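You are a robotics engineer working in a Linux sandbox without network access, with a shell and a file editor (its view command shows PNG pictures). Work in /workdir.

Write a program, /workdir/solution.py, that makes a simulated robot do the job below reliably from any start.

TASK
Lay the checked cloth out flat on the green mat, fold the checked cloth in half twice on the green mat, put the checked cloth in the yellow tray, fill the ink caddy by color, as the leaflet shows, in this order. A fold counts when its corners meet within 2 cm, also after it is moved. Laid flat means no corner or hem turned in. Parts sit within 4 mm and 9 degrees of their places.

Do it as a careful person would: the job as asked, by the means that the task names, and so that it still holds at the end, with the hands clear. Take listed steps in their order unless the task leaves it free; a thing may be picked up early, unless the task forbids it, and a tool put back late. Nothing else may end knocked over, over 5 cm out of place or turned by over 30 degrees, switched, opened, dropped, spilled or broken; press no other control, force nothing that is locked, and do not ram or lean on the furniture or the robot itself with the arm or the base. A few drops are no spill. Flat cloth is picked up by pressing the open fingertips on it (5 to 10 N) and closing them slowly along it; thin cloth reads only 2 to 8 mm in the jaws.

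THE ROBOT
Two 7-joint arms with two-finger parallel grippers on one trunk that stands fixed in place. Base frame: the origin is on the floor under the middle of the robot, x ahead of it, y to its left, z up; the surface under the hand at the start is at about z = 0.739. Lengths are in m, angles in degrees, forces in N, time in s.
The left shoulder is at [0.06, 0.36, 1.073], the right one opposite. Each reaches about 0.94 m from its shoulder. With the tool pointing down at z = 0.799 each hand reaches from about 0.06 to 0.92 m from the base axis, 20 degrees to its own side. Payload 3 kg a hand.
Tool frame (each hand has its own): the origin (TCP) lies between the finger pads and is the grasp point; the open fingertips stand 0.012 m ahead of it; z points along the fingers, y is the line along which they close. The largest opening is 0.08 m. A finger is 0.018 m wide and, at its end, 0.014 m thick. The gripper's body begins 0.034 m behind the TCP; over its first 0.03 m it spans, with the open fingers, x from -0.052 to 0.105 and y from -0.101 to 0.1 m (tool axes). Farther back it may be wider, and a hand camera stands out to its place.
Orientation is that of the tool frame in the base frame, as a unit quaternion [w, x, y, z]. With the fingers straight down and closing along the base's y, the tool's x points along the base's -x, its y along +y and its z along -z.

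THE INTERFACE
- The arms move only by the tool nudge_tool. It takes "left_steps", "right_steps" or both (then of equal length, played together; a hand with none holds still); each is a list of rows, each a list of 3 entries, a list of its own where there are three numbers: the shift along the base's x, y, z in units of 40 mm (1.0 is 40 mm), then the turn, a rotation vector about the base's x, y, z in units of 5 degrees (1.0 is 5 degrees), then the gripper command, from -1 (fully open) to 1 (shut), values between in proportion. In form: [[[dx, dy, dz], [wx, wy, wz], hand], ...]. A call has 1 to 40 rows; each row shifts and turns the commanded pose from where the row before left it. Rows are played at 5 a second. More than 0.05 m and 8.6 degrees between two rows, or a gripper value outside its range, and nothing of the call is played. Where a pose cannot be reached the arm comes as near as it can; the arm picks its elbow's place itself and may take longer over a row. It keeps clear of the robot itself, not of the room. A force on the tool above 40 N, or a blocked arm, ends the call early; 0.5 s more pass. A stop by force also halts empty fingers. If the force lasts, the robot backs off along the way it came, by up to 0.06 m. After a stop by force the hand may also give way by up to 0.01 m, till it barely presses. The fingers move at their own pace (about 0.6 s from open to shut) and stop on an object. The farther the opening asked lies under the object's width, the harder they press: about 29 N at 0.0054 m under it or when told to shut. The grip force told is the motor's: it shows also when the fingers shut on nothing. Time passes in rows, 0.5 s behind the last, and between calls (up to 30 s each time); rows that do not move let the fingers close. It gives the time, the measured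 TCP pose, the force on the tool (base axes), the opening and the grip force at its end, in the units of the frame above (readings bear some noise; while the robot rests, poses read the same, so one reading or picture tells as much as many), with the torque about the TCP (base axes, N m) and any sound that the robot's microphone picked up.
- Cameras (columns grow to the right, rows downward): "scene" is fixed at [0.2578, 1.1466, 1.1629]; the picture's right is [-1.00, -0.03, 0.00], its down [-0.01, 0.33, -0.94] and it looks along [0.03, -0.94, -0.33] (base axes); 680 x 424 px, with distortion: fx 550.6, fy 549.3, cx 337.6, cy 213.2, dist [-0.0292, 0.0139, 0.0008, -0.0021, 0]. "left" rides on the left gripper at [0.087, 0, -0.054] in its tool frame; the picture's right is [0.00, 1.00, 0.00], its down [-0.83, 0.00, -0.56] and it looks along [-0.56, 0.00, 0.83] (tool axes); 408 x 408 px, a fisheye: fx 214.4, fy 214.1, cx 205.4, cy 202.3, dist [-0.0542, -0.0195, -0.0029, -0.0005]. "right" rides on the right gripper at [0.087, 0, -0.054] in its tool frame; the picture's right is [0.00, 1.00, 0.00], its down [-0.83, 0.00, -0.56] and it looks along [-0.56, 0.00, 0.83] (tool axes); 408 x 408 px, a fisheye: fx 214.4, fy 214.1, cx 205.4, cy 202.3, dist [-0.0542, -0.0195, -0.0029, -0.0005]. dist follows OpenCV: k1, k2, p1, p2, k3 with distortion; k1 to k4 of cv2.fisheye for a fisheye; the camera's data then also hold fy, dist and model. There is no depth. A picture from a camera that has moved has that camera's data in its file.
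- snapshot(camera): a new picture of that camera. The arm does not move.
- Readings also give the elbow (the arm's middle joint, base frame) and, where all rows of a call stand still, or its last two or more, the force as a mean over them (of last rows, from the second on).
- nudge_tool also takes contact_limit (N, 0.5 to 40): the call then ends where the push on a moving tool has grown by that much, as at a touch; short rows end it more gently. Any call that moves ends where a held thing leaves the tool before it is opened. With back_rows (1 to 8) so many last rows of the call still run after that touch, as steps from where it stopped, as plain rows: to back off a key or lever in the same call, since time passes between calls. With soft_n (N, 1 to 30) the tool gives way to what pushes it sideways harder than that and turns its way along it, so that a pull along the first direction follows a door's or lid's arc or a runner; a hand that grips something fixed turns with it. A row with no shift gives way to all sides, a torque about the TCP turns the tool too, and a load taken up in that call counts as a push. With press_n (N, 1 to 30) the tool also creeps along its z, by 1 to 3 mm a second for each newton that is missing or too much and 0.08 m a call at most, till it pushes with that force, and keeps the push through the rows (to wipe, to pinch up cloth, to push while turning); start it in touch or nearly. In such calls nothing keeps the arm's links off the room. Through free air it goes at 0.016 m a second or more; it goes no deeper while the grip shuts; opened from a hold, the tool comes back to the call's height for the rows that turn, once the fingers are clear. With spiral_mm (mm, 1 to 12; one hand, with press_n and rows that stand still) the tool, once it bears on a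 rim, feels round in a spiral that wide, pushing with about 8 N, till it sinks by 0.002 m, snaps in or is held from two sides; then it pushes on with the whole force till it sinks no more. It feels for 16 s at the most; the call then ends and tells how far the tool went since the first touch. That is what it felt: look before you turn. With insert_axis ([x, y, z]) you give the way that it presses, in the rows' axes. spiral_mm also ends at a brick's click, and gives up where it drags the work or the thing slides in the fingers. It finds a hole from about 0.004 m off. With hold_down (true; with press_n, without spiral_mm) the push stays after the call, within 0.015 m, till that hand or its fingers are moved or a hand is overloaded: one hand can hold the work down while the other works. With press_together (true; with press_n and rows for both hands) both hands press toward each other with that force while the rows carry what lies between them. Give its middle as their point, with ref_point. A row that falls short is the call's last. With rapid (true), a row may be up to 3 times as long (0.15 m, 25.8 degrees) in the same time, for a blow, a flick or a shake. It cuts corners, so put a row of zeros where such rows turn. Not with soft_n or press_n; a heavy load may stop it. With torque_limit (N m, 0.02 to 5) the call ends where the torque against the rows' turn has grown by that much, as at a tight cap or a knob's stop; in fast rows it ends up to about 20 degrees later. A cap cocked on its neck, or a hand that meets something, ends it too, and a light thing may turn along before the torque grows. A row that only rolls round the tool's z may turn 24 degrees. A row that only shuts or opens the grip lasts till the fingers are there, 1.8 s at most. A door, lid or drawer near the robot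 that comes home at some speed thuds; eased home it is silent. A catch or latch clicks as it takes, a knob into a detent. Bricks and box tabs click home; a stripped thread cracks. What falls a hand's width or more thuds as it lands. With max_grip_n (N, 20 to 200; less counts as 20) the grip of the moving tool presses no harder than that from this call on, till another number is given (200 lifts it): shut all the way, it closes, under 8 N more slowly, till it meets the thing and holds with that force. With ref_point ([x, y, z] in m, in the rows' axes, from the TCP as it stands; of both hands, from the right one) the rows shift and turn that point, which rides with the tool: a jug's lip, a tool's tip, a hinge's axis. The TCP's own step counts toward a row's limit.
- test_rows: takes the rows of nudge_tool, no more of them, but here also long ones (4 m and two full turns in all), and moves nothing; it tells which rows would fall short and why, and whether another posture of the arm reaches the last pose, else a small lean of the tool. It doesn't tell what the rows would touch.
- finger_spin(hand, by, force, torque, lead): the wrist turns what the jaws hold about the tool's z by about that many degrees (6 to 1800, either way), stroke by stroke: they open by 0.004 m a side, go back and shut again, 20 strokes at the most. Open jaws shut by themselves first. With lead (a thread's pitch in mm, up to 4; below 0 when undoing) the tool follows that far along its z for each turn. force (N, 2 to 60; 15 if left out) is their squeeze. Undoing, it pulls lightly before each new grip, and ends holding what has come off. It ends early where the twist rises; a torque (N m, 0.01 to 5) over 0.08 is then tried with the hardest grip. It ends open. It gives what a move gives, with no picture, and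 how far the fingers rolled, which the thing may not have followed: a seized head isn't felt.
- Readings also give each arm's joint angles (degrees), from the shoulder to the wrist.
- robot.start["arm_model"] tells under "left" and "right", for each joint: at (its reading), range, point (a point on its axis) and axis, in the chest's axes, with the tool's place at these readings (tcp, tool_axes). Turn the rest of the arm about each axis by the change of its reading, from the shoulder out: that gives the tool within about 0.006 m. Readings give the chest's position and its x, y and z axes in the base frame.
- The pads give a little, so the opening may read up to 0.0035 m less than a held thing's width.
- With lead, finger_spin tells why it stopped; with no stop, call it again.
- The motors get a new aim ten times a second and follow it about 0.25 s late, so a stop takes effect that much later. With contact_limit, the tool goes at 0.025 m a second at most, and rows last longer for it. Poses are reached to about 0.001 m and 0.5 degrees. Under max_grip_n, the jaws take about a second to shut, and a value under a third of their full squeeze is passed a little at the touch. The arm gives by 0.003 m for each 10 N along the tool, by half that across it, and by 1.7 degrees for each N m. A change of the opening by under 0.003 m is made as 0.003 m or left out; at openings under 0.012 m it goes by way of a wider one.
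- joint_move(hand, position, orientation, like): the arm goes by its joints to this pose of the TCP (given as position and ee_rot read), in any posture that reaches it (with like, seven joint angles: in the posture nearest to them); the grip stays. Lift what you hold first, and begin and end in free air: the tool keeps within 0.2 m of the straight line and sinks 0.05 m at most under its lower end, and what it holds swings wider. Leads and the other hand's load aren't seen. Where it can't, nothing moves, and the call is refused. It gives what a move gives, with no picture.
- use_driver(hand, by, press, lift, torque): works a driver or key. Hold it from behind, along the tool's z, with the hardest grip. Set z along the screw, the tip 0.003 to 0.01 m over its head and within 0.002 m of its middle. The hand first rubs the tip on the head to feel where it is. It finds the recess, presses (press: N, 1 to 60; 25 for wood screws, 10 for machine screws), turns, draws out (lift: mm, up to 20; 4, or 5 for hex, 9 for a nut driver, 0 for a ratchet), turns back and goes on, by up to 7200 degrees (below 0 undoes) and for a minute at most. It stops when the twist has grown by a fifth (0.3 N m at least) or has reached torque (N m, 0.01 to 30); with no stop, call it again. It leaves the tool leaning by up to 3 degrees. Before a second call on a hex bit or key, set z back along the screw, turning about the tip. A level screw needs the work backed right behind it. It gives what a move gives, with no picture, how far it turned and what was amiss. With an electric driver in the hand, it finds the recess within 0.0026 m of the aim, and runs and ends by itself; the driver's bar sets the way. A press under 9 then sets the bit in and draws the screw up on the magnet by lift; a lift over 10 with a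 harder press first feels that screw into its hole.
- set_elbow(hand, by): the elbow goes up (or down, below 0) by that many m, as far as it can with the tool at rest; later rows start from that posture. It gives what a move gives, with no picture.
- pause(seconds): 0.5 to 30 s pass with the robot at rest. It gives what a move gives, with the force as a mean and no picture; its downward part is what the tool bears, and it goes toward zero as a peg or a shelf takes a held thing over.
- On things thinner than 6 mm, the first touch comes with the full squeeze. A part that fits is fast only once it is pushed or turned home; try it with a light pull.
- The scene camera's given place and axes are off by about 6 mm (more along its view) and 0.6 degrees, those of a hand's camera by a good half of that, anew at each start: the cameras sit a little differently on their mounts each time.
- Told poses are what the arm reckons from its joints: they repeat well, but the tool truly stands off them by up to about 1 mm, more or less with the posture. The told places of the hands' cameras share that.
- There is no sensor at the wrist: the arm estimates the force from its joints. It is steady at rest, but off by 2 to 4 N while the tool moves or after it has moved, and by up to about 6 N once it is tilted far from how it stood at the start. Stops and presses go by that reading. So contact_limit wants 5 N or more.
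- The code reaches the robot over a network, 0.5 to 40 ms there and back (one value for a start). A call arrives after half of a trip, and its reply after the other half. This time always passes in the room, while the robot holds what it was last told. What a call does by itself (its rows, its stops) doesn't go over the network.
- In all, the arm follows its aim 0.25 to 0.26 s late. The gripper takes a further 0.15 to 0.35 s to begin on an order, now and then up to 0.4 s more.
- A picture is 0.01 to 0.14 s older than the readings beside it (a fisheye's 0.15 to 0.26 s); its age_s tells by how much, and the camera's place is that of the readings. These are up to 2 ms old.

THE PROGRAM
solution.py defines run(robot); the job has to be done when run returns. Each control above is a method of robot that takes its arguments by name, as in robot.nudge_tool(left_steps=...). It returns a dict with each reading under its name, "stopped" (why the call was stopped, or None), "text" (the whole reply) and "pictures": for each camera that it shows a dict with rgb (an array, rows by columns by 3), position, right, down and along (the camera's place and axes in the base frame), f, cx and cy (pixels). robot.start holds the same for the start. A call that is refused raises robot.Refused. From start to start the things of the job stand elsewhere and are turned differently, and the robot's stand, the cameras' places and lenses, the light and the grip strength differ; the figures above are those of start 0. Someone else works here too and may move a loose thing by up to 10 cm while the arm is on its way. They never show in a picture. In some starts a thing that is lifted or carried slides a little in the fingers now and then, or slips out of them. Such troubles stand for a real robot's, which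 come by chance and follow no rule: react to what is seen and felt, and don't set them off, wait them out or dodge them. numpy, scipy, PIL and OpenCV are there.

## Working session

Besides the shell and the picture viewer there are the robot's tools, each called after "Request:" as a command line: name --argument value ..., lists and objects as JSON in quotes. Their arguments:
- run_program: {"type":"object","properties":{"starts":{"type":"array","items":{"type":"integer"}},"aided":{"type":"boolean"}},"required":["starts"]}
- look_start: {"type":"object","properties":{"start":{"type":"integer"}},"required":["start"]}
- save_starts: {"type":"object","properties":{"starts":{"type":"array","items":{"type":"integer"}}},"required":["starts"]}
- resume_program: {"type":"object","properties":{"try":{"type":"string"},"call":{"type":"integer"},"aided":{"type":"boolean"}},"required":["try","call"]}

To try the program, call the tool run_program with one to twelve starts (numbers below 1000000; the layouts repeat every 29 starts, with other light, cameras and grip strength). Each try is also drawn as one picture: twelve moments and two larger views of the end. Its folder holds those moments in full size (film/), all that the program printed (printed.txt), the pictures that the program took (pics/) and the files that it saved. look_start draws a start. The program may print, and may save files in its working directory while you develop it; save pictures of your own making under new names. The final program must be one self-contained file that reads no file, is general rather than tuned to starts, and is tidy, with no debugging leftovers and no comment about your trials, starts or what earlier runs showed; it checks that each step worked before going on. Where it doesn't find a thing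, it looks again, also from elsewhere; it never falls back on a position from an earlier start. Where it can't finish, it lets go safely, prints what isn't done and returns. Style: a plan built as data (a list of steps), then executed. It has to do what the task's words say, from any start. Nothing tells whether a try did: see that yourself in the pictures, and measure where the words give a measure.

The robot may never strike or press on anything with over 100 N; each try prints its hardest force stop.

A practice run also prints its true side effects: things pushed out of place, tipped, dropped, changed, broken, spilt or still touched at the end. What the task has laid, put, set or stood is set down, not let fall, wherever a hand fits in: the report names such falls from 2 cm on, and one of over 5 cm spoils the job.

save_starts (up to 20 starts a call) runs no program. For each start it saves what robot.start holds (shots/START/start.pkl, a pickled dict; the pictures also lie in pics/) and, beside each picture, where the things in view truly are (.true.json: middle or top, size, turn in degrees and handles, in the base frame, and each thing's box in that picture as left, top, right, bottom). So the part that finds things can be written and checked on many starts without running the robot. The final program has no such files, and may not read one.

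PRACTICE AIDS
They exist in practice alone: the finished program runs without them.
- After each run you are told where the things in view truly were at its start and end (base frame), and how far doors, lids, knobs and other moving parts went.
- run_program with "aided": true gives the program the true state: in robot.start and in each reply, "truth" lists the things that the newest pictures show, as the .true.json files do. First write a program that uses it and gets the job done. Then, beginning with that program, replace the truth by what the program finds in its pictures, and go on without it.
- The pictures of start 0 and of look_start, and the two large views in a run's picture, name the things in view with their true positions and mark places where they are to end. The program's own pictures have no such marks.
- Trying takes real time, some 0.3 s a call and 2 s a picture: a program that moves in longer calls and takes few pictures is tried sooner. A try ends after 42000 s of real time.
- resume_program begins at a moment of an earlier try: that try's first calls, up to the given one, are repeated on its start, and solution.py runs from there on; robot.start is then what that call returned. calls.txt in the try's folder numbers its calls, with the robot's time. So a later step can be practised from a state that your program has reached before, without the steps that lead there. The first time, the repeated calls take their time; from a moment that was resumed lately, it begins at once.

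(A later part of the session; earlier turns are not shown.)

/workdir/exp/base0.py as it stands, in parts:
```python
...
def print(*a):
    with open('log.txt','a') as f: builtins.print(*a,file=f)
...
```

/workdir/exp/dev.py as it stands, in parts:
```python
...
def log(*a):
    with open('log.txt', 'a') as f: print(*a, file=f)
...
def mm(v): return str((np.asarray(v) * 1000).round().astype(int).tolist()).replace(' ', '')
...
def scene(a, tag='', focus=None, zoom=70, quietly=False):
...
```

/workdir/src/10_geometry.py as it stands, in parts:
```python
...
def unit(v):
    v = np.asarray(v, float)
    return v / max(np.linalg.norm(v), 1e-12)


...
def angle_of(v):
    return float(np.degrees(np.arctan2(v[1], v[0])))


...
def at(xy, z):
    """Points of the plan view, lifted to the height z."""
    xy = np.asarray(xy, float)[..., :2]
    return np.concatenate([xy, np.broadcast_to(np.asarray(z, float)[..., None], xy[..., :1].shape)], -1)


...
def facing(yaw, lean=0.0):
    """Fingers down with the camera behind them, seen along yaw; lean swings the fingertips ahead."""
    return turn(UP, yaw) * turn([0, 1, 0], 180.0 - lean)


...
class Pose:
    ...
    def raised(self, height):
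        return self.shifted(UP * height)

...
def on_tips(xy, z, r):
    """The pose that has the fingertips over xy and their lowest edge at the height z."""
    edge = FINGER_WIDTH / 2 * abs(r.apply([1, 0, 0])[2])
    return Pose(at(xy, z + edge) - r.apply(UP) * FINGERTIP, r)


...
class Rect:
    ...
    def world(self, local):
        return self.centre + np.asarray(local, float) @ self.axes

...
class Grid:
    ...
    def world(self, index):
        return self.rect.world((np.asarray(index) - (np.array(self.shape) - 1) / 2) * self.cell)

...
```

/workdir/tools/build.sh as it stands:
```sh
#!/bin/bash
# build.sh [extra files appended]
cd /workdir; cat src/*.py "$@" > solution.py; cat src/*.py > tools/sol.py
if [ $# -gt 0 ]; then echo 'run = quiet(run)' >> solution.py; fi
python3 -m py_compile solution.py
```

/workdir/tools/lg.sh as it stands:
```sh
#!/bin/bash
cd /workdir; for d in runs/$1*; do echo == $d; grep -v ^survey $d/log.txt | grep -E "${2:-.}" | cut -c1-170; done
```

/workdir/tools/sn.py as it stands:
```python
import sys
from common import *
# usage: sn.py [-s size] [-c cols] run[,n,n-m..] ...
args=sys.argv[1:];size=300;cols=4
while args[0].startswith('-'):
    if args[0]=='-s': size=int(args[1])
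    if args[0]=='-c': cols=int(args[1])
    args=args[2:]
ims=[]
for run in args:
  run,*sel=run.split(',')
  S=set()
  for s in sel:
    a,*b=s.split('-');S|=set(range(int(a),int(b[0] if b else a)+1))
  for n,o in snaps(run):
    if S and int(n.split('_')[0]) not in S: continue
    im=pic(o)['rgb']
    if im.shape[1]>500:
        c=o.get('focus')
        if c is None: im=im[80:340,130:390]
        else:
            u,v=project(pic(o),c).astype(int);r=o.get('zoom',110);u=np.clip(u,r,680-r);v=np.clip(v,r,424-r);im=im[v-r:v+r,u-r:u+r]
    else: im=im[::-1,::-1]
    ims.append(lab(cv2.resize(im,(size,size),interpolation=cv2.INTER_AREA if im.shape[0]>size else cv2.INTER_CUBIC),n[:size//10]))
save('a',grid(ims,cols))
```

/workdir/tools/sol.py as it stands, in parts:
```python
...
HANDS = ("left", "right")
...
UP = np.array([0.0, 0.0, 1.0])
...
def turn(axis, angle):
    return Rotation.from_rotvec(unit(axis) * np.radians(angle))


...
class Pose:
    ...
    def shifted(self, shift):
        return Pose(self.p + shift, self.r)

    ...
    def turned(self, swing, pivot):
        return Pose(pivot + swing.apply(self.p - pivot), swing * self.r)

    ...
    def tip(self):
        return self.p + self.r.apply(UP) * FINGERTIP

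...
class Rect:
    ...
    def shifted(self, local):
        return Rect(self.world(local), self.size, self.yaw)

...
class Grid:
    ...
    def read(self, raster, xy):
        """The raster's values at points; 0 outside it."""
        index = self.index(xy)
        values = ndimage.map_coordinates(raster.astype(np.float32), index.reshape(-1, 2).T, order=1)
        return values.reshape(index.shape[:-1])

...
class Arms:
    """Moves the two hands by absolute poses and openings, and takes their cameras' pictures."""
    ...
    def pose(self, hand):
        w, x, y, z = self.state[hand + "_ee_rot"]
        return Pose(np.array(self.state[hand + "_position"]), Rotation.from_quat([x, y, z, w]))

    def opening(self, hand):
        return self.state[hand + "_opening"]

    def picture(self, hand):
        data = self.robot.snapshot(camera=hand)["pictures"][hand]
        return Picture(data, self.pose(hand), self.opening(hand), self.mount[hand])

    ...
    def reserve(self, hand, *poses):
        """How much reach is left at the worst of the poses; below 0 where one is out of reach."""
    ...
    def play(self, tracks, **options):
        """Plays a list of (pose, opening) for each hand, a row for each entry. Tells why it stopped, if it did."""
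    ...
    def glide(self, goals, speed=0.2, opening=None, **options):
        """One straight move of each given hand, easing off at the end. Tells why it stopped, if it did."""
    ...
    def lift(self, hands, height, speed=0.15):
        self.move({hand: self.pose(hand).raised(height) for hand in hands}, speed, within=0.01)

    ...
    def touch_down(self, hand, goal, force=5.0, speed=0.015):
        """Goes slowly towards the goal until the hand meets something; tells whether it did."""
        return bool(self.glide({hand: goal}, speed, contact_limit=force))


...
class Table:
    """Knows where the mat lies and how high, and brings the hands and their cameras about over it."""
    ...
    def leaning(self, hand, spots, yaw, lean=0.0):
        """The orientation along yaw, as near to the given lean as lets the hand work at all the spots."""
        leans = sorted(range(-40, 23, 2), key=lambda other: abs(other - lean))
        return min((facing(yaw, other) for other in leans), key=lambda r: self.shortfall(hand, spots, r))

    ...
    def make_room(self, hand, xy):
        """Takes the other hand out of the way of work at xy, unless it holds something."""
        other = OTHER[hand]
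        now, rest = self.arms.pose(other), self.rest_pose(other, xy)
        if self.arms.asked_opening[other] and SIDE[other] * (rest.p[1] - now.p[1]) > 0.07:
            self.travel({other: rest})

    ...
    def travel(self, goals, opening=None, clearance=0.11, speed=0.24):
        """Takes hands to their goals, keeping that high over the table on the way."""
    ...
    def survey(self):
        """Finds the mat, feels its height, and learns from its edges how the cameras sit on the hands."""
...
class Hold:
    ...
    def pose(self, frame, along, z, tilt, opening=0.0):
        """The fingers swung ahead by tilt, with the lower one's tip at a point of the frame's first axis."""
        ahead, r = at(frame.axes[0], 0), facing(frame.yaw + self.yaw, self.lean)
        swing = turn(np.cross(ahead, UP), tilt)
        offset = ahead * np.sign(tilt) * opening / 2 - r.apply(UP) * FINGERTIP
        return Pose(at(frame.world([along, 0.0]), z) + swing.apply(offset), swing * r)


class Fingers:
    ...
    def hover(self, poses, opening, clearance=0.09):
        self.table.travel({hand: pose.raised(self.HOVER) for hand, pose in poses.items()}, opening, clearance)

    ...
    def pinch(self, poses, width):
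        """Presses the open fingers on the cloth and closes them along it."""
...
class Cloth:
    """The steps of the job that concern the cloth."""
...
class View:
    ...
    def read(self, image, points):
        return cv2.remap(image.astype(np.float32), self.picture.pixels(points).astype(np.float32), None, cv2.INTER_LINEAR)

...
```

```bash
cd /workdir && tools/lg.sh 153; grep -h "t-shirt" runs/153_start6/log.txt | cut -c1-600; cd tools; python3 sn.py -s 400 -c 4 153_start6,14,16,18,19 153_start27,14,16,18,19
```

```text
== runs/153_start27
   sight [12] at [-76,379] size [220,302] yaw -0.4 area 0.72 gaps [3,2,10,25]
{'name': 'folded blue baby t-shirt', 'centre': [0.455, 0.59, 0.751], 'corners': [[0.541, 0.653, 0.758], [0.364, 0.643, 0.755], [0.368, 0.533, 0.755], [0.521, 0.514, 0.761
hem [-98,507] [50,537]
61 c38 #13 pinch 2.0 sides [248, 301, 244, 280] top 56 0.76
  #14 up [[334, 612, 743], [264, 360, 651], [465, 259, 743], [502, 521, 774]] top 0.816 open 0.73
[-2.5, -0.5, -1.5] [('[459,597,771]', 0, 0), ('[455,590,751]', 0, 0)]
  #16 up [[365, 597, 743], [256, 442, 665], [454, 302, 743], [502, 520, 771]] top 0.866 open 0.61
[-1.1, 1.4, -2.1] [('[459,597,771]', 0, 0), ('[455,590,751]', 0, 0)]
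  #18 up [[384, 552, 788], [243, 539, 702], [447, 360, 743], [495, 526, 797]] top 0.916 open 0.47
[-0.8, -0.9, -0.4] [('[457,598,776]', 0, 0), ('[454,590,752]', 0, 0)]
== runs/153_start6
   sight [12] at [-75,382] size [222,301] yaw -1.3 area 0.74 gaps [0,2,12,11]
{'name': 'folded blue baby t-shirt', 'centre': [0.514, 0.521, 0.754], 'corners': [[0.606, 0.576, 0.76], [0.428, 0.581, 0.758], [0.423, 0.471, 0.757], [0.574, 0.439, 0.763
hem [-97,521] [57,537]
64 c39 #13 pinch 2.0 sides [266, 297, 248, 281] top 32 0.77
  #14 up [[358, 548, 745], [301, 272, 671], [523, 198, 748], [565, 449, 776]] top 0.815 open 0.73
[0.0, 0.4, 0.0] [('[519,525,773]', 0, 0), ('[514,520,754]', 0, 0)]
  #16 up [[426, 550, 745], [300, 352, 678], [519, 245, 745], [562, 447, 771]] top 0.865 open 0.61
[0.6, -0.6, -0.7] [('[520,526,776]', 0, 0), ('[514,520,754]', 0, 0)]
  #18 up [[425, 531, 766], [286, 434, 740], [518, 315, 746], [567, 459, 813]] top 0.916 open 0.46
[0.8, 1.5, 1.4] [('[522,530,792]', 0, 0), ('[514,520,754]', 0, 0)]
{'name': 'folded blue baby t-shirt', 'centre': [0.514, 0.521, 0.754], 'corners': [[0.606, 0.576, 0.76], [0.428, 0.581, 0.758], [0.423, 0.471, 0.757], [0.574, 0.439, 0.763]], 'top_z': 0.764}
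```

View /workdir/v/a.png

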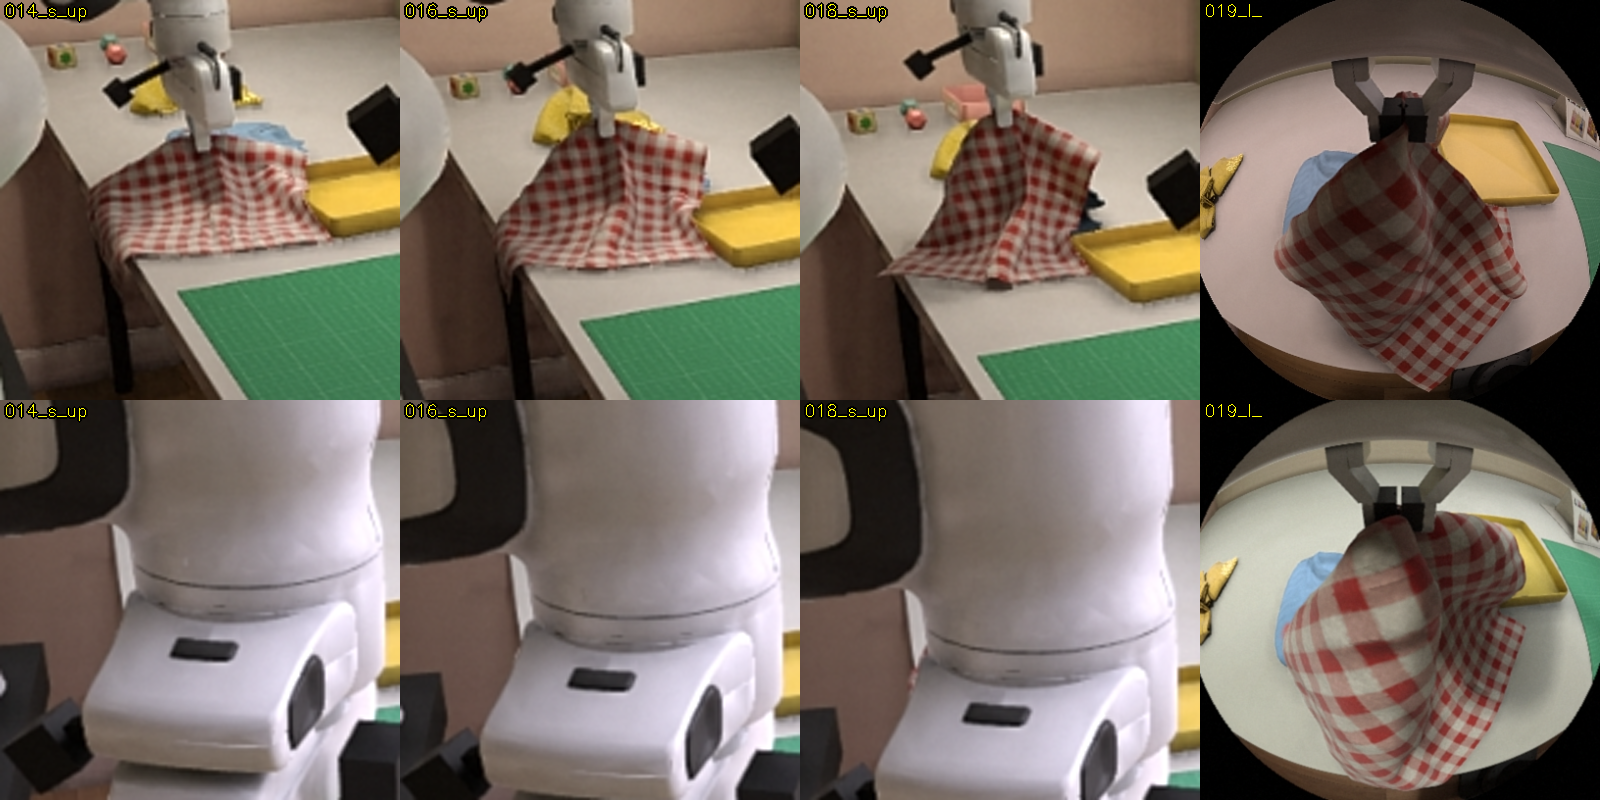

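```bash
cd /workdir && cat > exp/e82.py <<'EOF'
def shirt(a):
    o=a.robot.snapshot(camera='scene');C=np.array([x for x in o['truth'] if 'checked' in x['name']][0]['own_corners'])[3]
    S=min([x for x in o['truth'] if 'shirt' in x['name']],key=lambda x:np.linalg.norm(x['centre']-C));return C,S
def run(robot):
    a=Arms(robot);t=Table(a);t.survey();c=Cloth(t);m=t.mat;f=c.fingers
    a.asked_opening['left']=0.0
    a.lift(['left'],0.22)
    t.make_room('left',m.world([0,-0.05]))
    r=facing(-90,0)
    for y,z in ((0.0,0.40),(0.0,0.34),(0.08,0.2),(0.16,0.1)):
        a.glide({'left':Pose(at(m.world([0,y]),t.z+z),r)},0.1)
    scene(a,'x',zoom=130,quietly=True)
    C,S=shirt(a);log(mm(C),mm(S['centre']),mm(S['corners']),S['top_z'])
    d=unit((S['centre']-C)[:2]);spot=C[:2]+0.035*d
    p=on_tips(spot,t.mat_z+0.02,facing(angle_of(-d),-35));log(angle_of(-d),a.reserve('right',p),p.r.apply(UP))
    t.travel({'right':p.raised(0.04)},0.03);a.picture('right');scene(a,'x',zoom=130,quietly=True)
EOF
tools/build.sh exp/dev.py exp/e82.py; grep -A4 "^def facing" src/10_geometry.py
```

```text
def facing(yaw, lean=0.0):
    """Fingers down with the camera behind them, seen along yaw; lean swings the fingertips ahead."""
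    return turn(UP, yaw) * turn([0, 1, 0], 180.0 - lean)
```

Request:
resume_program --try "153_start6" --call 51 --aided true

```text
start 6: the program ran to its end; ended at 92 s after 10 calls; force stops 0; side effects: ink cloth is still touched; picture: runs/154_start6/film.png
truly, at the start (base frame, m): checked cloth middle [0.413, 0.317, 0.746], its own corners [[0.307, 0.489, 0.702], [0.297, 0.188, 0.68], [0.542, 0.165, 0.745], [0.566, 0.449, 0.773]], 85% lying open; green mat top [0.51, -0.067, 0.746], turned -91.0 degrees; yellow tray top [0.617, 0.305, 0.748], turned -87.0 degrees; pink ink cube middle [0.368, -0.371, 0.755], turned -98.0 degrees; pink dauber middle [0.377, -0.446, 0.77], turned -134.0 degrees; pink ink refill middle [0.33, -0.445, 0.774], turned -1.0 degrees; yellow ink cube middle [0.348, -0.503, 0.755], turned -151.0 degrees; yellow dauber middle [0.419, -0.314, 0.77], turned 52.0 degrees; yellow ink refill middle [0.481, -0.384, 0.774], turned -70.0 degrees; blue ink cube middle [0.358, -0.312, 0.755], turned -106.0 degrees; blue dauber middle [0.422, -0.389, 0.77], turned -96.0 degrees; blue ink refill middle [0.466, -0.46, 0.774], turned -135.0 degrees; oak ink caddy middle [0.6, -0.395, 0.755], turned -91.0 degrees; yellow tray middle [0.617, 0.305, 0.758], turned -87.0 degrees; ink caddy leaflet middle [0.859, -0.218, 0.877], turned -87.0 degrees
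truly, at the end (base frame, m): checked cloth middle [0.511, 0.073, 0.767], its own corners [[0.6, 0.053, 0.749], [0.53, 0.017, 0.747], [0.533, -0.049, 0.747], [0.424, 0.058, 0.765]], 30% lying open; green mat top [0.51, -0.067, 0.746], turned -91.0 degrees; yellow tray top [0.617, 0.305, 0.748], turned -87.0 degrees; pink ink cube middle [0.368, -0.371, 0.755], turned -98.0 degrees; pink dauber middle [0.377, -0.446, 0.77], turned -134.0 degrees; pink ink refill middle [0.33, -0.445, 0.774], turned -1.0 degrees; yellow ink cube middle [0.348, -0.503, 0.755], turned -151.0 degrees; yellow dauber middle [0.419, -0.314, 0.77], turned 52.0 degrees; yellow ink refill middle [0.481, -0.384, 0.774], turned -70.0 degrees; blue ink cube middle [0.358, -0.312, 0.755], turned -106.0 degrees; blue dauber middle [0.422, -0.389, 0.77], turned -96.0 degrees; blue ink refill middle [0.466, -0.46, 0.774], turned -135.0 degrees; folded blue baby t-shirt middle [0.5, 0.017, 0.763]; yellow tray middle [0.617, 0.305, 0.758], turned -87.0 degrees; oak ink caddy middle [0.6, -0.395, 0.755], turned -91.0 degrees; folded blue baby t-shirt middle [0.514, 0.52, 0.754]
CRASH Trouble('a hand cannot reach its goal') [('_w', 2290), ('run', 2358), ('travel', 569), ('move', 392)]
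```

```bash
cd /workdir && tools/lg.sh 154; cd tools; python3 sn.py -s 450 -c 3 154_start6
```

```text
== runs/154_start6
[424,58,767] [500,17,763] [[604,25,758],[541,107,772],[396,10,764],[462,-77,761]] 0.793
151.65430637692333 0.23457767555084452 [ 0.5048 -0.2723 -0.8192]
   !! 90.3 travel.move.glide right hand out of reach, approached as far as the arm can: row 21 (row 21: the arm would meet the other arm; s
   !! 91.0 travel.move.glide right hand out of reach, approached as far as the arm can: row 1 (row 1: the arm would meet the other arm; sho
   !! 91.8 travel.move.glide right hand out of reach, approached as far as the arm can: row 1 (row 1: the arm would meet the other arm; sho
```

View /workdir/v/a.png

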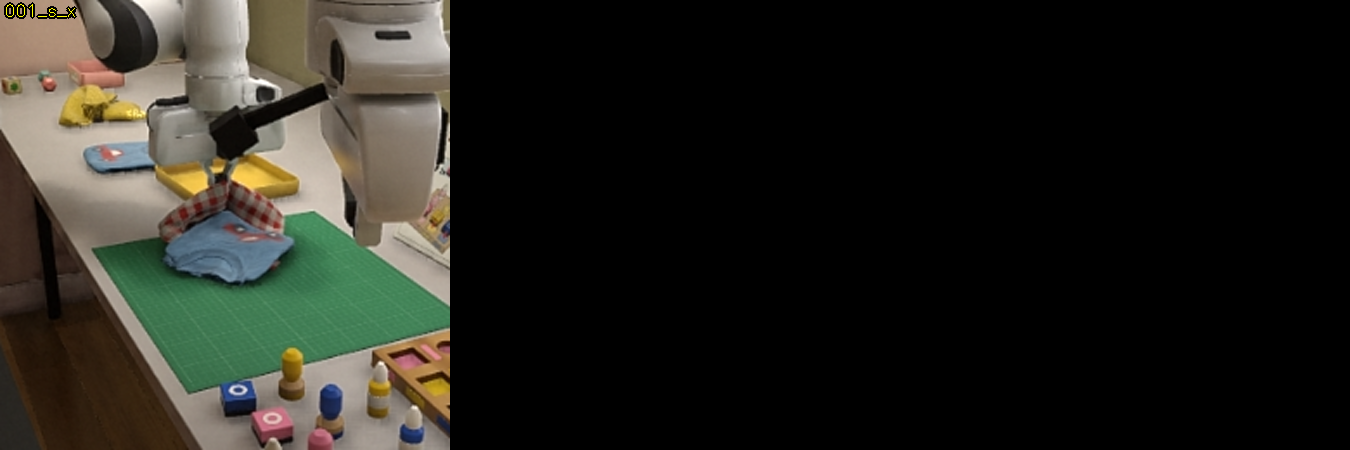

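```bash
cd /workdir && cut -c1-60 runs/154_start6/calls.txt | tail -7; cat > exp/e82.py <<'EOF'
def shirt(a):
    o=a.robot.snapshot(camera='scene');C=np.array([x for x in o['truth'] if 'checked' in x['name']][0]['own_corners'])[3]
    S=min([x for x in o['truth'] if 'shirt' in x['name']],key=lambda x:np.linalg.norm(x['centre']-C));return C,S
def run(robot):
    a=Arms(robot);t=Table(a);t.survey();c=Cloth(t);m=t.mat;f=c.fingers
    a.asked_opening['left']=0.0
    F=lambda h:np.round(a.state[h+'_contact_force']).astype(int).tolist()
    a.glide({'left':Pose(at([0.45,0.17],t.z+0.1),facing(-90,45))},0.1)
    C,S=shirt(a);log(mm(C),mm(S['centre']),mm(S['corners']),S['top_z'])
    d=unit((S['centre']-C)[:2]);spot=C[:2]+0.022*d
    p=on_tips(spot,t.mat_z+0.02,facing(120,35))
    t.travel({'right':p.raised(0.03)},0.03);a.picture('right')
    a.touch_down('right',p.raised(-0.02));a.play({'right':[(a.pose('right'),0.03)]*12},press_n=25,insert_axis=[0,0,-1])
    a.glide({'left':Pose(at(C[:2]+[-0.02,0.05],t.z+0.16),facing(-90,45))},0.05);scene(a,'x',zoom=110,quietly=True)
    for k in range(14):
        s=a.glide({'left':a.pose('left').raised(0.01)},0.03)
        log(k,F('left'),F('right'),s)
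        if s or np.linalg.norm(F('left'))>32: break
    a.picture('right');scene(a,'x',zoom=110,quietly=True)
    C,S=shirt(a);log(mm(C),mm(S['centre']),mm(S['corners']),S['top_z'])
EOF
tools/build.sh exp/dev.py exp/e82.py
```

```text
55 83.1 s nudge_tool
56 85.5 s nudge_tool
57 85.5 s snapshot
58 85.5 s snapshot
59 90.3 s nudge_tool
60 91.0 s nudge_tool
61 91.8 s nudge_tool
```

Request:
resume_program --try "154_start6" --call 56 --aided true

```text
start 6: the program ran to its end; ended at 119 s after 25 calls; force stops 1, the hardest at 40 N; side effects: baby pile tipped; baby pile was pushed out of place; ink cloth is still touched; picture: runs/155_start6/film.png
truly, at the start (base frame, m): checked cloth middle [0.413, 0.317, 0.746], its own corners [[0.307, 0.489, 0.702], [0.297, 0.188, 0.68], [0.542, 0.165, 0.745], [0.566, 0.449, 0.773]], 85% lying open; green mat top [0.51, -0.067, 0.746], turned -91.0 degrees; yellow tray top [0.617, 0.305, 0.748], turned -87.0 degrees; pink ink cube middle [0.368, -0.371, 0.755], turned -98.0 degrees; pink dauber middle [0.377, -0.446, 0.77], turned -134.0 degrees; pink ink refill middle [0.33, -0.445, 0.774], turned -1.0 degrees; yellow ink cube middle [0.348, -0.503, 0.755], turned -151.0 degrees; yellow dauber middle [0.419, -0.314, 0.77], turned 52.0 degrees; yellow ink refill middle [0.481, -0.384, 0.774], turned -70.0 degrees; blue ink cube middle [0.358, -0.312, 0.755], turned -106.0 degrees; blue dauber middle [0.422, -0.389, 0.77], turned -96.0 degrees; blue ink refill middle [0.466, -0.46, 0.774], turned -135.0 degrees; oak ink caddy middle [0.6, -0.395, 0.755], turned -91.0 degrees; yellow tray middle [0.617, 0.305, 0.758], turned -87.0 degrees; ink caddy leaflet middle [0.859, -0.218, 0.877],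 turned -87.0 degrees
truly, at the end (base frame, m): checked cloth middle [0.345, 0.119, 0.885], its own corners [[0.343, 0.16, 0.85], [0.314, 0.158, 0.763], [0.358, 0.173, 0.754], [0.353, 0.065, 0.866]], 13% lying open; green mat top [0.51, -0.067, 0.746], turned -91.0 degrees; yellow tray top [0.617, 0.305, 0.748], turned -87.0 degrees; pink ink cube middle [0.368, -0.371, 0.755], turned -98.0 degrees; pink dauber middle [0.377, -0.446, 0.77], turned -134.0 degrees; pink ink refill middle [0.33, -0.445, 0.774], turned -1.0 degrees; yellow ink cube middle [0.348, -0.503, 0.755], turned -151.0 degrees; yellow dauber middle [0.419, -0.314, 0.77], turned 52.0 degrees; yellow ink refill middle [0.481, -0.384, 0.774], turned -70.0 degrees; blue ink cube middle [0.358, -0.312, 0.755], turned -106.0 degrees; blue dauber middle [0.422, -0.389, 0.77], turned -96.0 degrees; blue ink refill middle [0.466, -0.46, 0.774], turned -135.0 degrees; folded blue baby t-shirt middle [0.362, 0.137, 0.846]; yellow tray middle [0.617, 0.305, 0.758], turned -87.0 degrees
```

```bash
cd /workdir && tools/lg.sh 155; cd tools; python3 sn.py -s 400 -c 4 155_start6
```

```text
== runs/155_start6
[399,68,776] [482,47,768] [[578,84,757],[494,143,791],[385,14,765],[470,-54,761]] 0.815
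0 [8, -1, -18] [-7, -2, 33] None
1 [9, -1, -20] [-7, -2, 33] None
2 [7, -1, -17] [-6, 0, 29] None
3 [7, -2, -22] [-6, -1, 32] None
4 [4, -2, -20] [-4, -1, 31] None
5 [4, 0, -15] [-4, -2, 30] None
6 [5, -1, -18] [-4, -2, 33] None
7 [5, -2, -21] [-5, -1, 34] None
8 [5, -2, -22] [-6, -1, 35] None
9 [4, -2, -22] [-5, 0, 36] None
   !! 119.3 _w.run.glide stopped in row 2 (right hand): the force on the tool passed its limit at 40 N (the readings are from after the
10 [1, 2, -1] [0, 0, 0] stopped in row 2 (right hand): the force on the tool passed its limit at 40 N (the readings are from after the stop); the commanded pose is now th
[351,76,865] [365,147,851] [[353,58,815],[357,233,861],[341,232,889],[336,58,851]] 0.949
```

View /workdir/v/a.png

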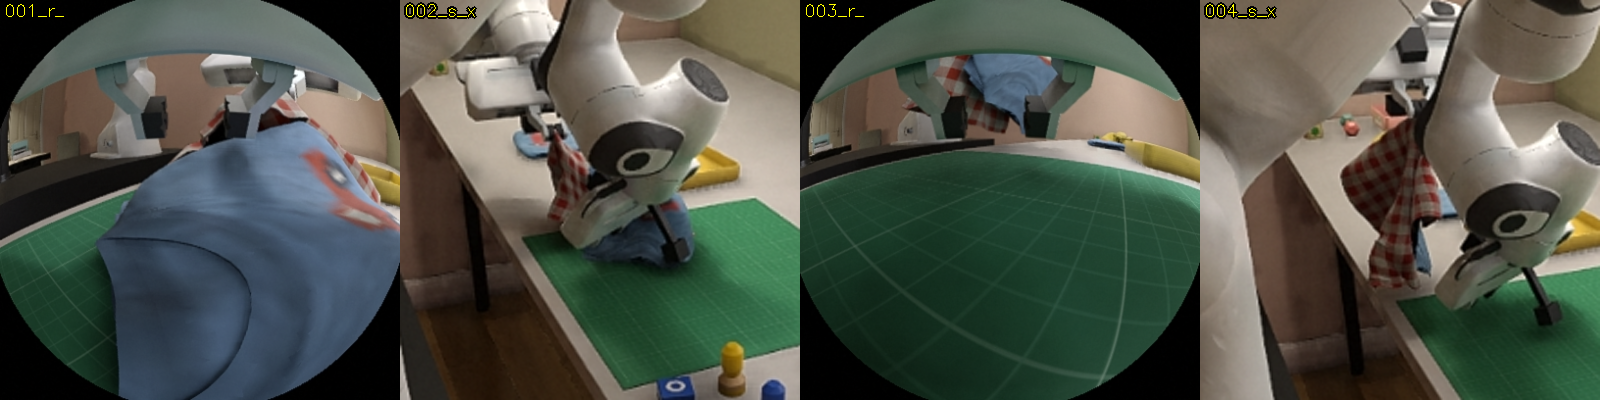

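```bash
cd /workdir && grep -n snapshot runs/153_start6/calls.txt | sed -n 12p; grep -n snapshot runs/153_start27/calls.txt | sed -n 12p; cat > exp/e82.py <<'EOF'
def shirt(a):
    o=a.robot.snapshot(camera='left');C=np.array([x for x in o['truth'] if 'checked' in x['name']][0]['own_corners'])[3]
    S=max([x for x in o['truth'] if 'shirt' in x['name']],key=lambda x:x['centre'][2]);return C,S
def run(robot):
    a=Arms(robot);t=Table(a);t.survey();c=Cloth(t);m=t.mat;f=c.fingers
    F=lambda h:np.round(a.state[h+'_contact_force']).astype(int).tolist()
    C,S=shirt(a);log(mm(C),mm(S['centre']),mm(S['corners']-C),S['top_z'])
    r=facing(m.yaw,0)
    for off,o0,o1,dy,tw in ((0.008,0.001,0.001,0,0),(0.0,0.001,0.001,0,20),(0.003,0.001,0.04,0,0),(-0.003,0.001,0.04,0,0),(-0.008,0.001,0.04,0,0),(0.012,0.001,0.001,-0.025,0)):
        p=on_tips(C[:2]+[0,off],t.z+0.04,r)
        t.travel({'left':p.raised(0.015)},o0,clearance=0.06)
        a.touch_down('left',p.raised(-0.04));s0=a.play({'left':[(a.pose('left'),o0)]*10},press_n=28)
        P=a.pose('left');C1,_=shirt(a)
        s=a.play({'left':[(P.shifted([0,dy*k,0]).turned(turn(UP,tw*np.sin(4*np.pi*k)),P.p),o0+k*(o1-o0)) for k in np.linspace(0,1,32)]},press_n=28)
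        a.picture('left');C2,_=shirt(a);a.lift(['left'],0.05)
        C,S=shirt(a);log(off,'h%.0f'%(1000*(P.tip[2]-t.z)),bool(s0),bool(s),mm(C1),mm(C2),mm(C),mm(S['centre']-C),mm(sorted(np.linalg.norm(S['corners']-C,axis=1))))
EOF
tools/build.sh exp/dev.py exp/e82.py
```

```text
31:31 48.8 s snapshot
30:30 45.1 s snapshot
```

Request:
resume_program --try "153_start6" --call 31 --aided true

```text
start 6: the program ran to its end; ended at 152 s after 61 calls; force stops 0; side effects: none; picture: runs/156_start6/film.png
truly, at the start (base frame, m): checked cloth middle [0.413, 0.317, 0.746], its own corners [[0.307, 0.489, 0.702], [0.297, 0.188, 0.68], [0.542, 0.165, 0.745], [0.566, 0.449, 0.773]], 85% lying open; green mat top [0.51, -0.067, 0.746], turned -91.0 degrees; yellow tray top [0.617, 0.305, 0.748], turned -87.0 degrees; pink ink cube middle [0.368, -0.371, 0.755], turned -98.0 degrees; pink dauber middle [0.377, -0.446, 0.77], turned -134.0 degrees; pink ink refill middle [0.33, -0.445, 0.774], turned -1.0 degrees; yellow ink cube middle [0.348, -0.503, 0.755], turned -151.0 degrees; yellow dauber middle [0.419, -0.314, 0.77], turned 52.0 degrees; yellow ink refill middle [0.481, -0.384, 0.774], turned -70.0 degrees; blue ink cube middle [0.358, -0.312, 0.755], turned -106.0 degrees; blue dauber middle [0.422, -0.389, 0.77], turned -96.0 degrees; blue ink refill middle [0.466, -0.46, 0.774], turned -135.0 degrees; oak ink caddy middle [0.6, -0.395, 0.755], turned -91.0 degrees; yellow tray middle [0.617, 0.305, 0.758], turned -87.0 degrees; ink caddy leaflet middle [0.859, -0.218, 0.877], turned -87.0 degrees
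truly, at the end (base frame, m): checked cloth middle [0.431, 0.346, 0.749], its own corners [[0.303, 0.517, 0.733], [0.291, 0.216, 0.707], [0.562, 0.196, 0.775], [0.585, 0.461, 0.764]], 88% lying open; green mat top [0.51, -0.067, 0.746], turned -91.0 degrees; yellow tray top [0.617, 0.305, 0.748], turned -87.0 degrees; pink ink cube middle [0.368, -0.371, 0.755], turned -98.0 degrees; pink dauber middle [0.377, -0.446, 0.77], turned -134.0 degrees; pink ink refill middle [0.33, -0.445, 0.774], turned -1.0 degrees; yellow ink cube middle [0.348, -0.503, 0.755], turned -151.0 degrees; yellow dauber middle [0.419, -0.314, 0.77], turned 52.0 degrees; yellow ink refill middle [0.481, -0.384, 0.774], turned -70.0 degrees; blue ink cube middle [0.358, -0.312, 0.755], turned -106.0 degrees; blue dauber middle [0.422, -0.389, 0.77], turned -96.0 degrees; blue ink refill middle [0.466, -0.46, 0.774], turned -135.0 degrees; folded blue baby t-shirt middle [0.533, 0.529, 0.771]; folded blue baby t-shirt middle [0.514, 0.533, 0.753]; yellow tray middle [0.617, 0.305, 0.758], turned -87.0 degrees; oak ink caddy middle [0.6, -0.395, 0.755], turned -91.0 degrees
```

```bash
cd /workdir && tools/lg.sh 156; cd tools; python3 sn.py -s 400 -c 3 156_start6
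```

```text
== runs/156_start6
[566,449,773] [520,527,773] [[17,-2,10],[43,137,5],[-135,134,3],[-135,24,4]] 0.783
0.008 h9 False False [567,448,751] [567,448,751] [568,449,763] [-47,77,9] [47,137,143,191]
0.0 h9 False False [570,449,751] [570,451,751] [572,447,766] [-48,77,6] [45,136,141,191]
0.003 h9 False False [575,447,751] [574,462,753] [575,458,765] [-50,71,6] [46,135,139,187]
-0.003 h8 False False [578,459,751] [578,474,752] [580,468,765] [-55,67,6] [44,135,139,187]
-0.008 h7 False False [583,470,750] [582,483,752] [583,479,764] [-59,63,7] [45,133,139,187]
0.012 h10 False False [586,479,752] [586,461,753] [585,461,764] [-52,68,7] [44,134,134,186]
```

View /workdir/v/a.png

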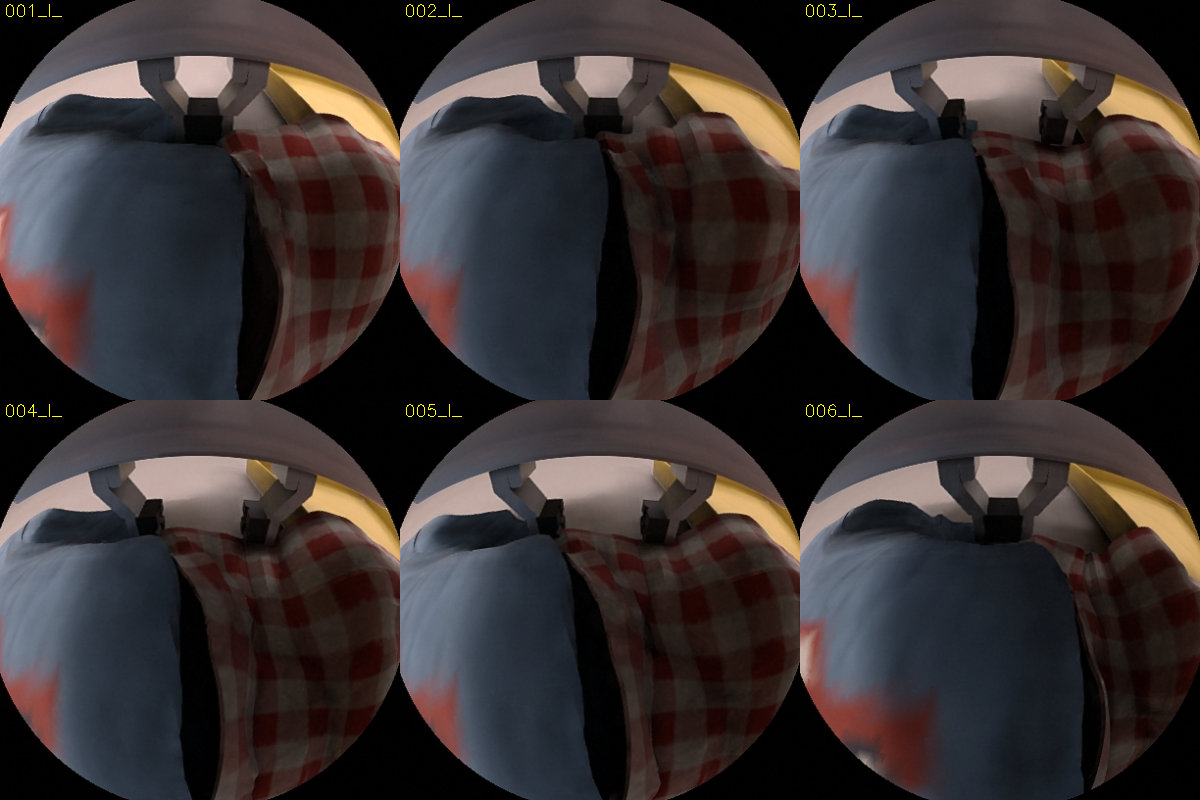

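```bash
cd /workdir && cat > exp/e82.py <<'EOF'
def shirt(a):
    o=a.robot.snapshot(camera='left');C=np.array([x for x in o['truth'] if 'checked' in x['name']][0]['own_corners'])
    S=max([x for x in o['truth'] if 'shirt' in x['name']],key=lambda x:x['centre'][2]);return C,S
def run(robot):
    a=Arms(robot);t=Table(a);t.survey();c=Cloth(t);m=t.mat;f=c.fingers
    F=lambda h:np.round(a.state[h+'_contact_force']).astype(int).tolist()
    CC,S=shirt(a);C=CC[3]
    p=on_tips(C[:2]+[0,0.002],t.z+0.04,facing(-90,10))
    t.travel({'left':p.raised(0.015)},0.016,clearance=0.06)
    spot=CC[2][:2]+[-0.06,0.03];g={'right':on_tips(spot,t.z,t.leaning('right',[spot],90,25))}
    f.hover(g,0.05);f.pinch(g,0.05);a.glide({'right':a.pose('right').shifted([0.0,0,0.03])},0.05)
    a.touch_down('left',p.raised(-0.04));a.play({'left':[(a.pose('left'),0.016)]*12},press_n=24)
    def rep(tag):
        CC,S=shirt(a);log(tag,F('right'),F('left'),mm(CC[3]),mm(sorted(np.linalg.norm(S['corners']-CC[3],axis=1))),mm([a.opening(h) for h in HANDS]))
    def pull(N):
        for k in range(14):
            if F('right')[1]>=N or a.glide({'right':a.pose('right').shifted([0,-0.008,0])},0.03): break
    pull(12);rep('pull')
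    for o in (0.0,0.008,0.0,0.012,0.0):
        a.play({'left':[(a.pose('left'),o)]*6});rep('grip')
    a.glide({'left':a.pose('left').raised(0.012)},0.02)
    pull(33);rep('pull');a.picture('left')
    L=a.pose('left')
    for ax,amp in ((UP,35),([1,0,0],25),([0,1,0],15)):
        a.play({'left':[(L.turned(turn(ax,amp*np.sin(v)),L.tip),0.0) for v in np.linspace(0,2*np.pi,40)]});rep('tw')
    a.state=robot.pause(seconds=20);rep('wait');a.picture('left')
EOF
tools/build.sh exp/dev.py exp/e82.py
```

```text
(no output)
```

Request:
resume_program --try "153_start6" --call 31 --aided true

```text
start 6: the program ran to its end; ended at 174 s after 56 calls; force stops 0; side effects: baby pile was pushed out of place; baby pile is still touched; ink cloth is still touched; picture: runs/157_start6/film.png
truly, at the start (base frame, m): checked cloth middle [0.413, 0.317, 0.746], its own corners [[0.307, 0.489, 0.702], [0.297, 0.188, 0.68], [0.542, 0.165, 0.745], [0.566, 0.449, 0.773]], 85% lying open; green mat top [0.51, -0.067, 0.746], turned -91.0 degrees; yellow tray top [0.617, 0.305, 0.748], turned -87.0 degrees; pink ink cube middle [0.368, -0.371, 0.755], turned -98.0 degrees; pink dauber middle [0.377, -0.446, 0.77], turned -134.0 degrees; pink ink refill middle [0.33, -0.445, 0.774], turned -1.0 degrees; yellow ink cube middle [0.348, -0.503, 0.755], turned -151.0 degrees; yellow dauber middle [0.419, -0.314, 0.77], turned 52.0 degrees; yellow ink refill middle [0.481, -0.384, 0.774], turned -70.0 degrees; blue ink cube middle [0.358, -0.312, 0.755], turned -106.0 degrees; blue dauber middle [0.422, -0.389, 0.77], turned -96.0 degrees; blue ink refill middle [0.466, -0.46, 0.774], turned -135.0 degrees; oak ink caddy middle [0.6, -0.395, 0.755],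 turned -91.0 degrees; yellow tray middle [0.617, 0.305, 0.758], turned -87.0 degrees; ink caddy leaflet middle [0.859, -0.218, 0.877], turned -87.0 degrees
truly, at the end (base frame, m): checked cloth middle [0.434, 0.165, 0.76], its own corners [[0.344, 0.348, 0.745], [0.283, 0.053, 0.727], [0.499, 0.024, 0.752], [0.539, 0.318, 0.785]], 72% lying open; green mat top [0.51, -0.067, 0.746], turned -91.0 degrees; pink ink cube middle [0.368, -0.371, 0.755], turned -98.0 degrees; pink dauber middle [0.377, -0.446, 0.77], turned -134.0 degrees; pink ink refill middle [0.33, -0.445, 0.774], turned -1.0 degrees; yellow ink cube middle [0.348, -0.503, 0.755], turned -151.0 degrees; yellow dauber middle [0.419, -0.314, 0.77], turned 52.0 degrees; yellow ink refill middle [0.481, -0.384, 0.774], turned -70.0 degrees; blue ink cube middle [0.358, -0.312, 0.755], turned -106.0 degrees; blue dauber middle [0.422, -0.389, 0.77], turned -96.0 degrees; blue ink refill middle [0.466, -0.46, 0.774], turned -135.0 degrees; folded blue baby t-shirt middle [0.487, 0.467, 0.753]; folded blue baby t-shirt middle [0.485, 0.395, 0.767]; yellow tray middle [0.629, 0.266, 0.758], turned -77.0 degrees; oak ink caddy middle [0.6, -0.395, 0.755], turned -91.0 degrees; ink caddy leaflet middle [0.859, -0.218, 0.877], turned -87.0 degrees
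```

```bash
cd /workdir && tools/lg.sh 157
```

```text
== runs/157_start6
72 c10 #1 pinch 2.4 sides [273, 302, 213, 298] top 31 0.83
pull [3, 15, 0] [-1, -6, 31] [559,425,759] [65,84,159,176] [16,2]
grip [3, 14, 0] [-4, -6, 31] [562,424,759] [61,109,158,176] [0,2]
grip [-1, 2, 0] [1, -1, 3] [556,415,767] [70,114,158,177] [8,2]
grip [-1, 2, 0] [0, -2, 5] [558,415,767] [68,115,159,178] [0,2]
grip [-1, 2, 0] [0, -1, 2] [556,415,767] [33,115,158,177] [12,2]
grip [-1, 2, 0] [0, -1, 3] [557,415,768] [68,115,158,178] [2,2]
pull [1, 15, 0] [-2, -9, 12] [540,330,781] [77,116,165,198] [2,2]
tw [0, 10, 1] [1, -5, 10] [541,325,783] [78,111,165,192] [0,2]
tw [0, 7, -1] [0, -5, 11] [540,322,784] [79,102,167,187] [0,2]
tw [0, 4, 0] [1, -4, 9] [539,318,785] [80,98,169,185] [0,2]
wait [0, 4, 0] [1, -4, 9] [539,318,785] [80,98,169,185] [0,2]
```

```bash
cd /workdir/tools && ls ../runs/150_start4 | grep snap | sed -n 12,34p | sed 's/snap//;s/.pkl//' | paste -sd' '; python3 sn.py -s 330 -c 5 150_start4,12,15,18,22,25,33,41,49,57,73 150_start15,15,19,23,27,31,35,39,43,47,51
```

```text
012_l_find.look 013_s_pinch 014_s_ROUND l4.3 span -420 015_r_bring_onto_mat.spread 016_s_pinch 017_s_ROUND l4.3 r2.9 span 256 018_s_unpleat 019_l_bring_onto_mat.spread 020_s_pinch 021_s_ROUND l2.4 r2.9 span 202 022_s_unpleat 023_r_bring_onto_mat.spread 024_s_unpleat 025_r_look_at_mat.look 026_r_look_at_mat.look 027_s_pinch 028_s_pinch 029_s_ROUND l2.9 r2.2 span 237 030_s_unpleat 031_l_bring_onto_mat.spread 032_s_unpleat 033_r_look_at_mat.look 034_r_look_at_mat.look
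```

View /workdir/v/a.png

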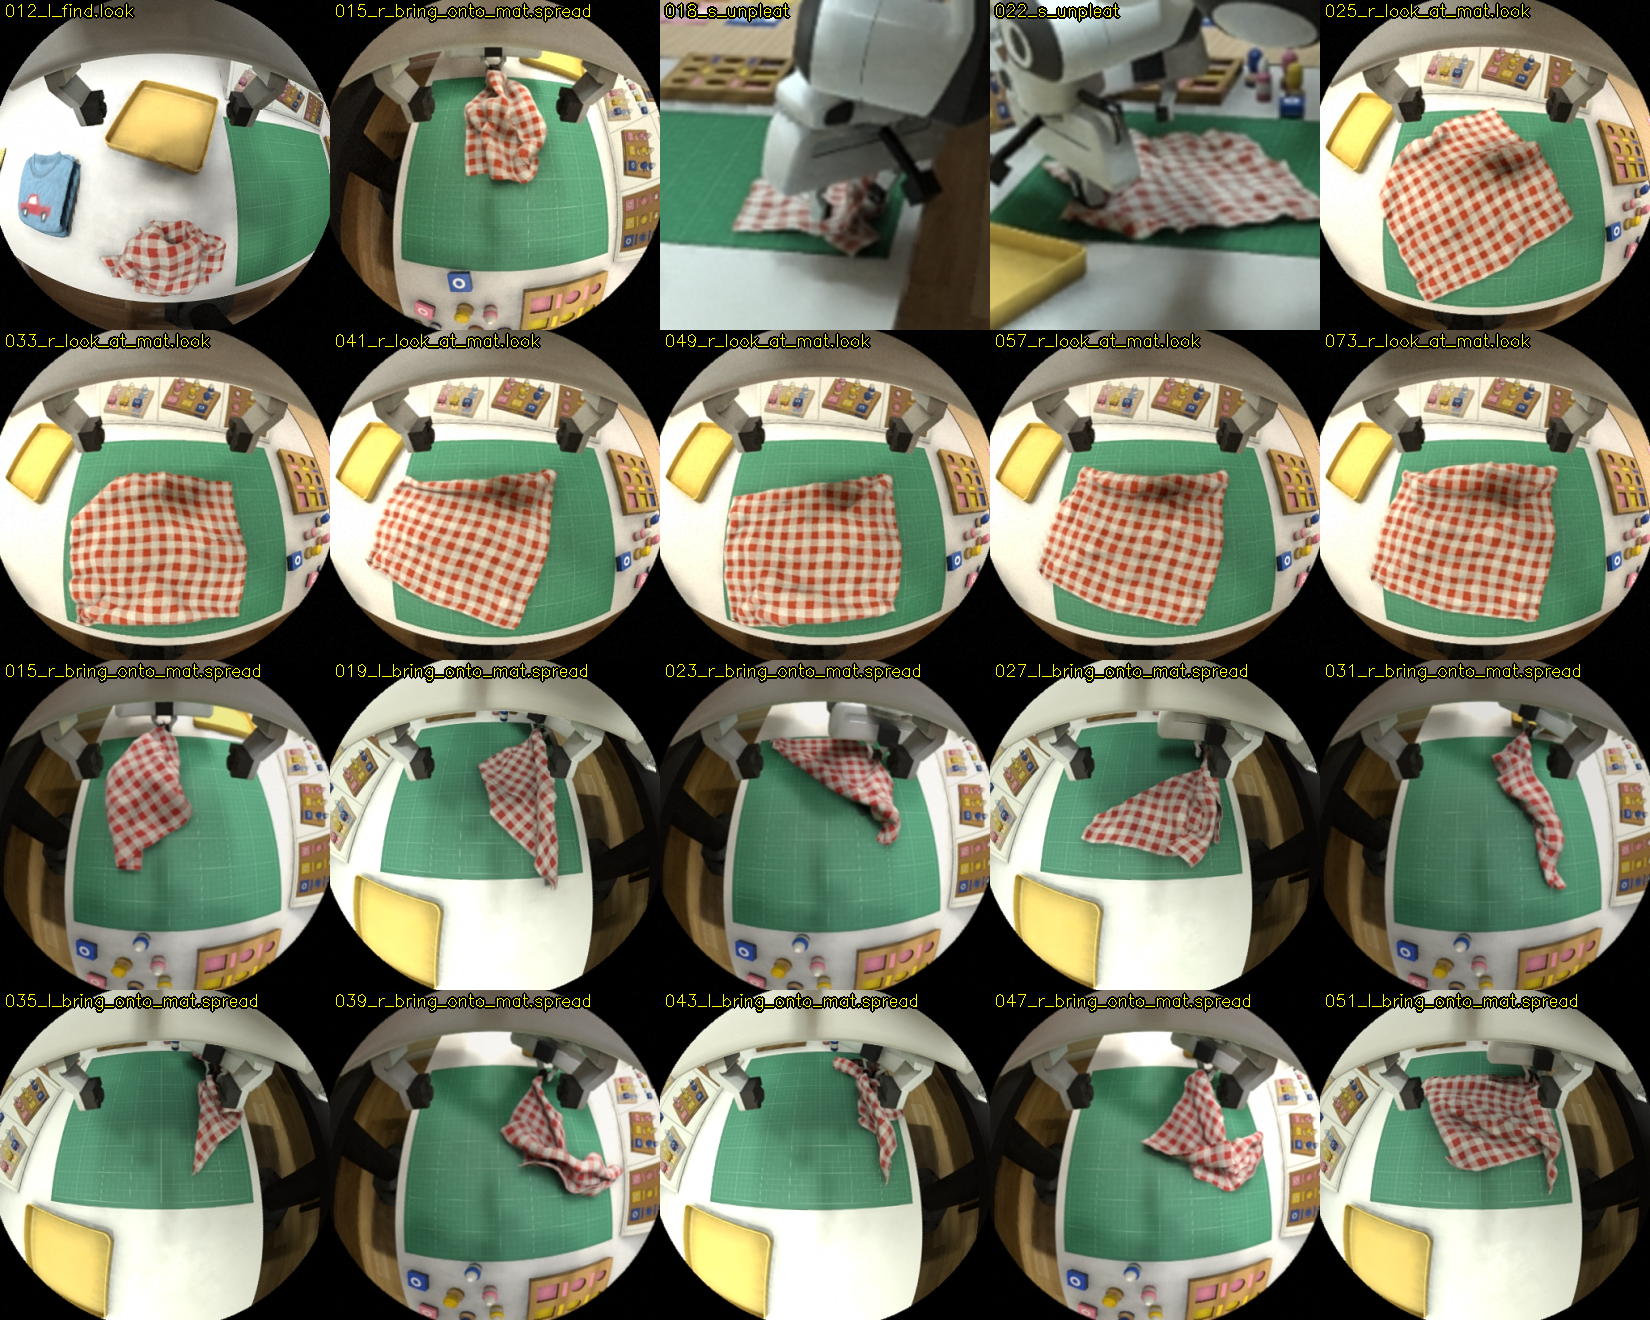

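```bash
cd /workdir && cat > tools/cd.py <<'EOF'
import sys,re,glob,numpy as np
for d in sorted(sum([glob.glob('/workdir/runs/%s*'%r) for r in sys.argv[1:]],[])):
    out=[]
    try: L=open(d+'/log.txt').read().split('\n')
    except: continue
    for l in L:
        m=re.search(r'(\[\[.*\]\]) (0\.\d+)$',l)
        if m and ('ROUND' in l or 'square' in l) and float(m[2])>0.58:
            c=np.array(eval(m[1]));
            if c.shape==(4,3): out.append('%s:%s'%(m[2],','.join('%d'%np.linalg.norm(c[i]-c[j]) for i,j in((0,1),(1,2),(2,3),(3,0),(0,2),(1,3)))))
    if out: print(d.split('/')[-1],' '.join(out))
EOF
python3 tools/cd.py 14 150
```

```text
147_start15 0.96:296,296,274,282,418,392
149_start15 0.81:276,278,249,287,395,376 0.95:288,297,291,288,417,406
149_start4 0.65:146,255,262,251,392,135 0.59:140,271,249,174,160,290 0.66:227,194,255,252,378,262
149_start44 0.61:241,262,262,157,113,349
150_start33 0.82:260,281,256,252,363,378
150_start4 0.71:289,218,171,215,347,267 0.7:262,218,215,180,354,251 0.71:290,286,280,137,395,281 0.71:269,220,282,201,384,303 0.71:285,274,245,182,378,308 0.72:250,240,271,207,374,307 0.75:287,255,266,168,377,306 0.73:254,244,255,203,374,299
```

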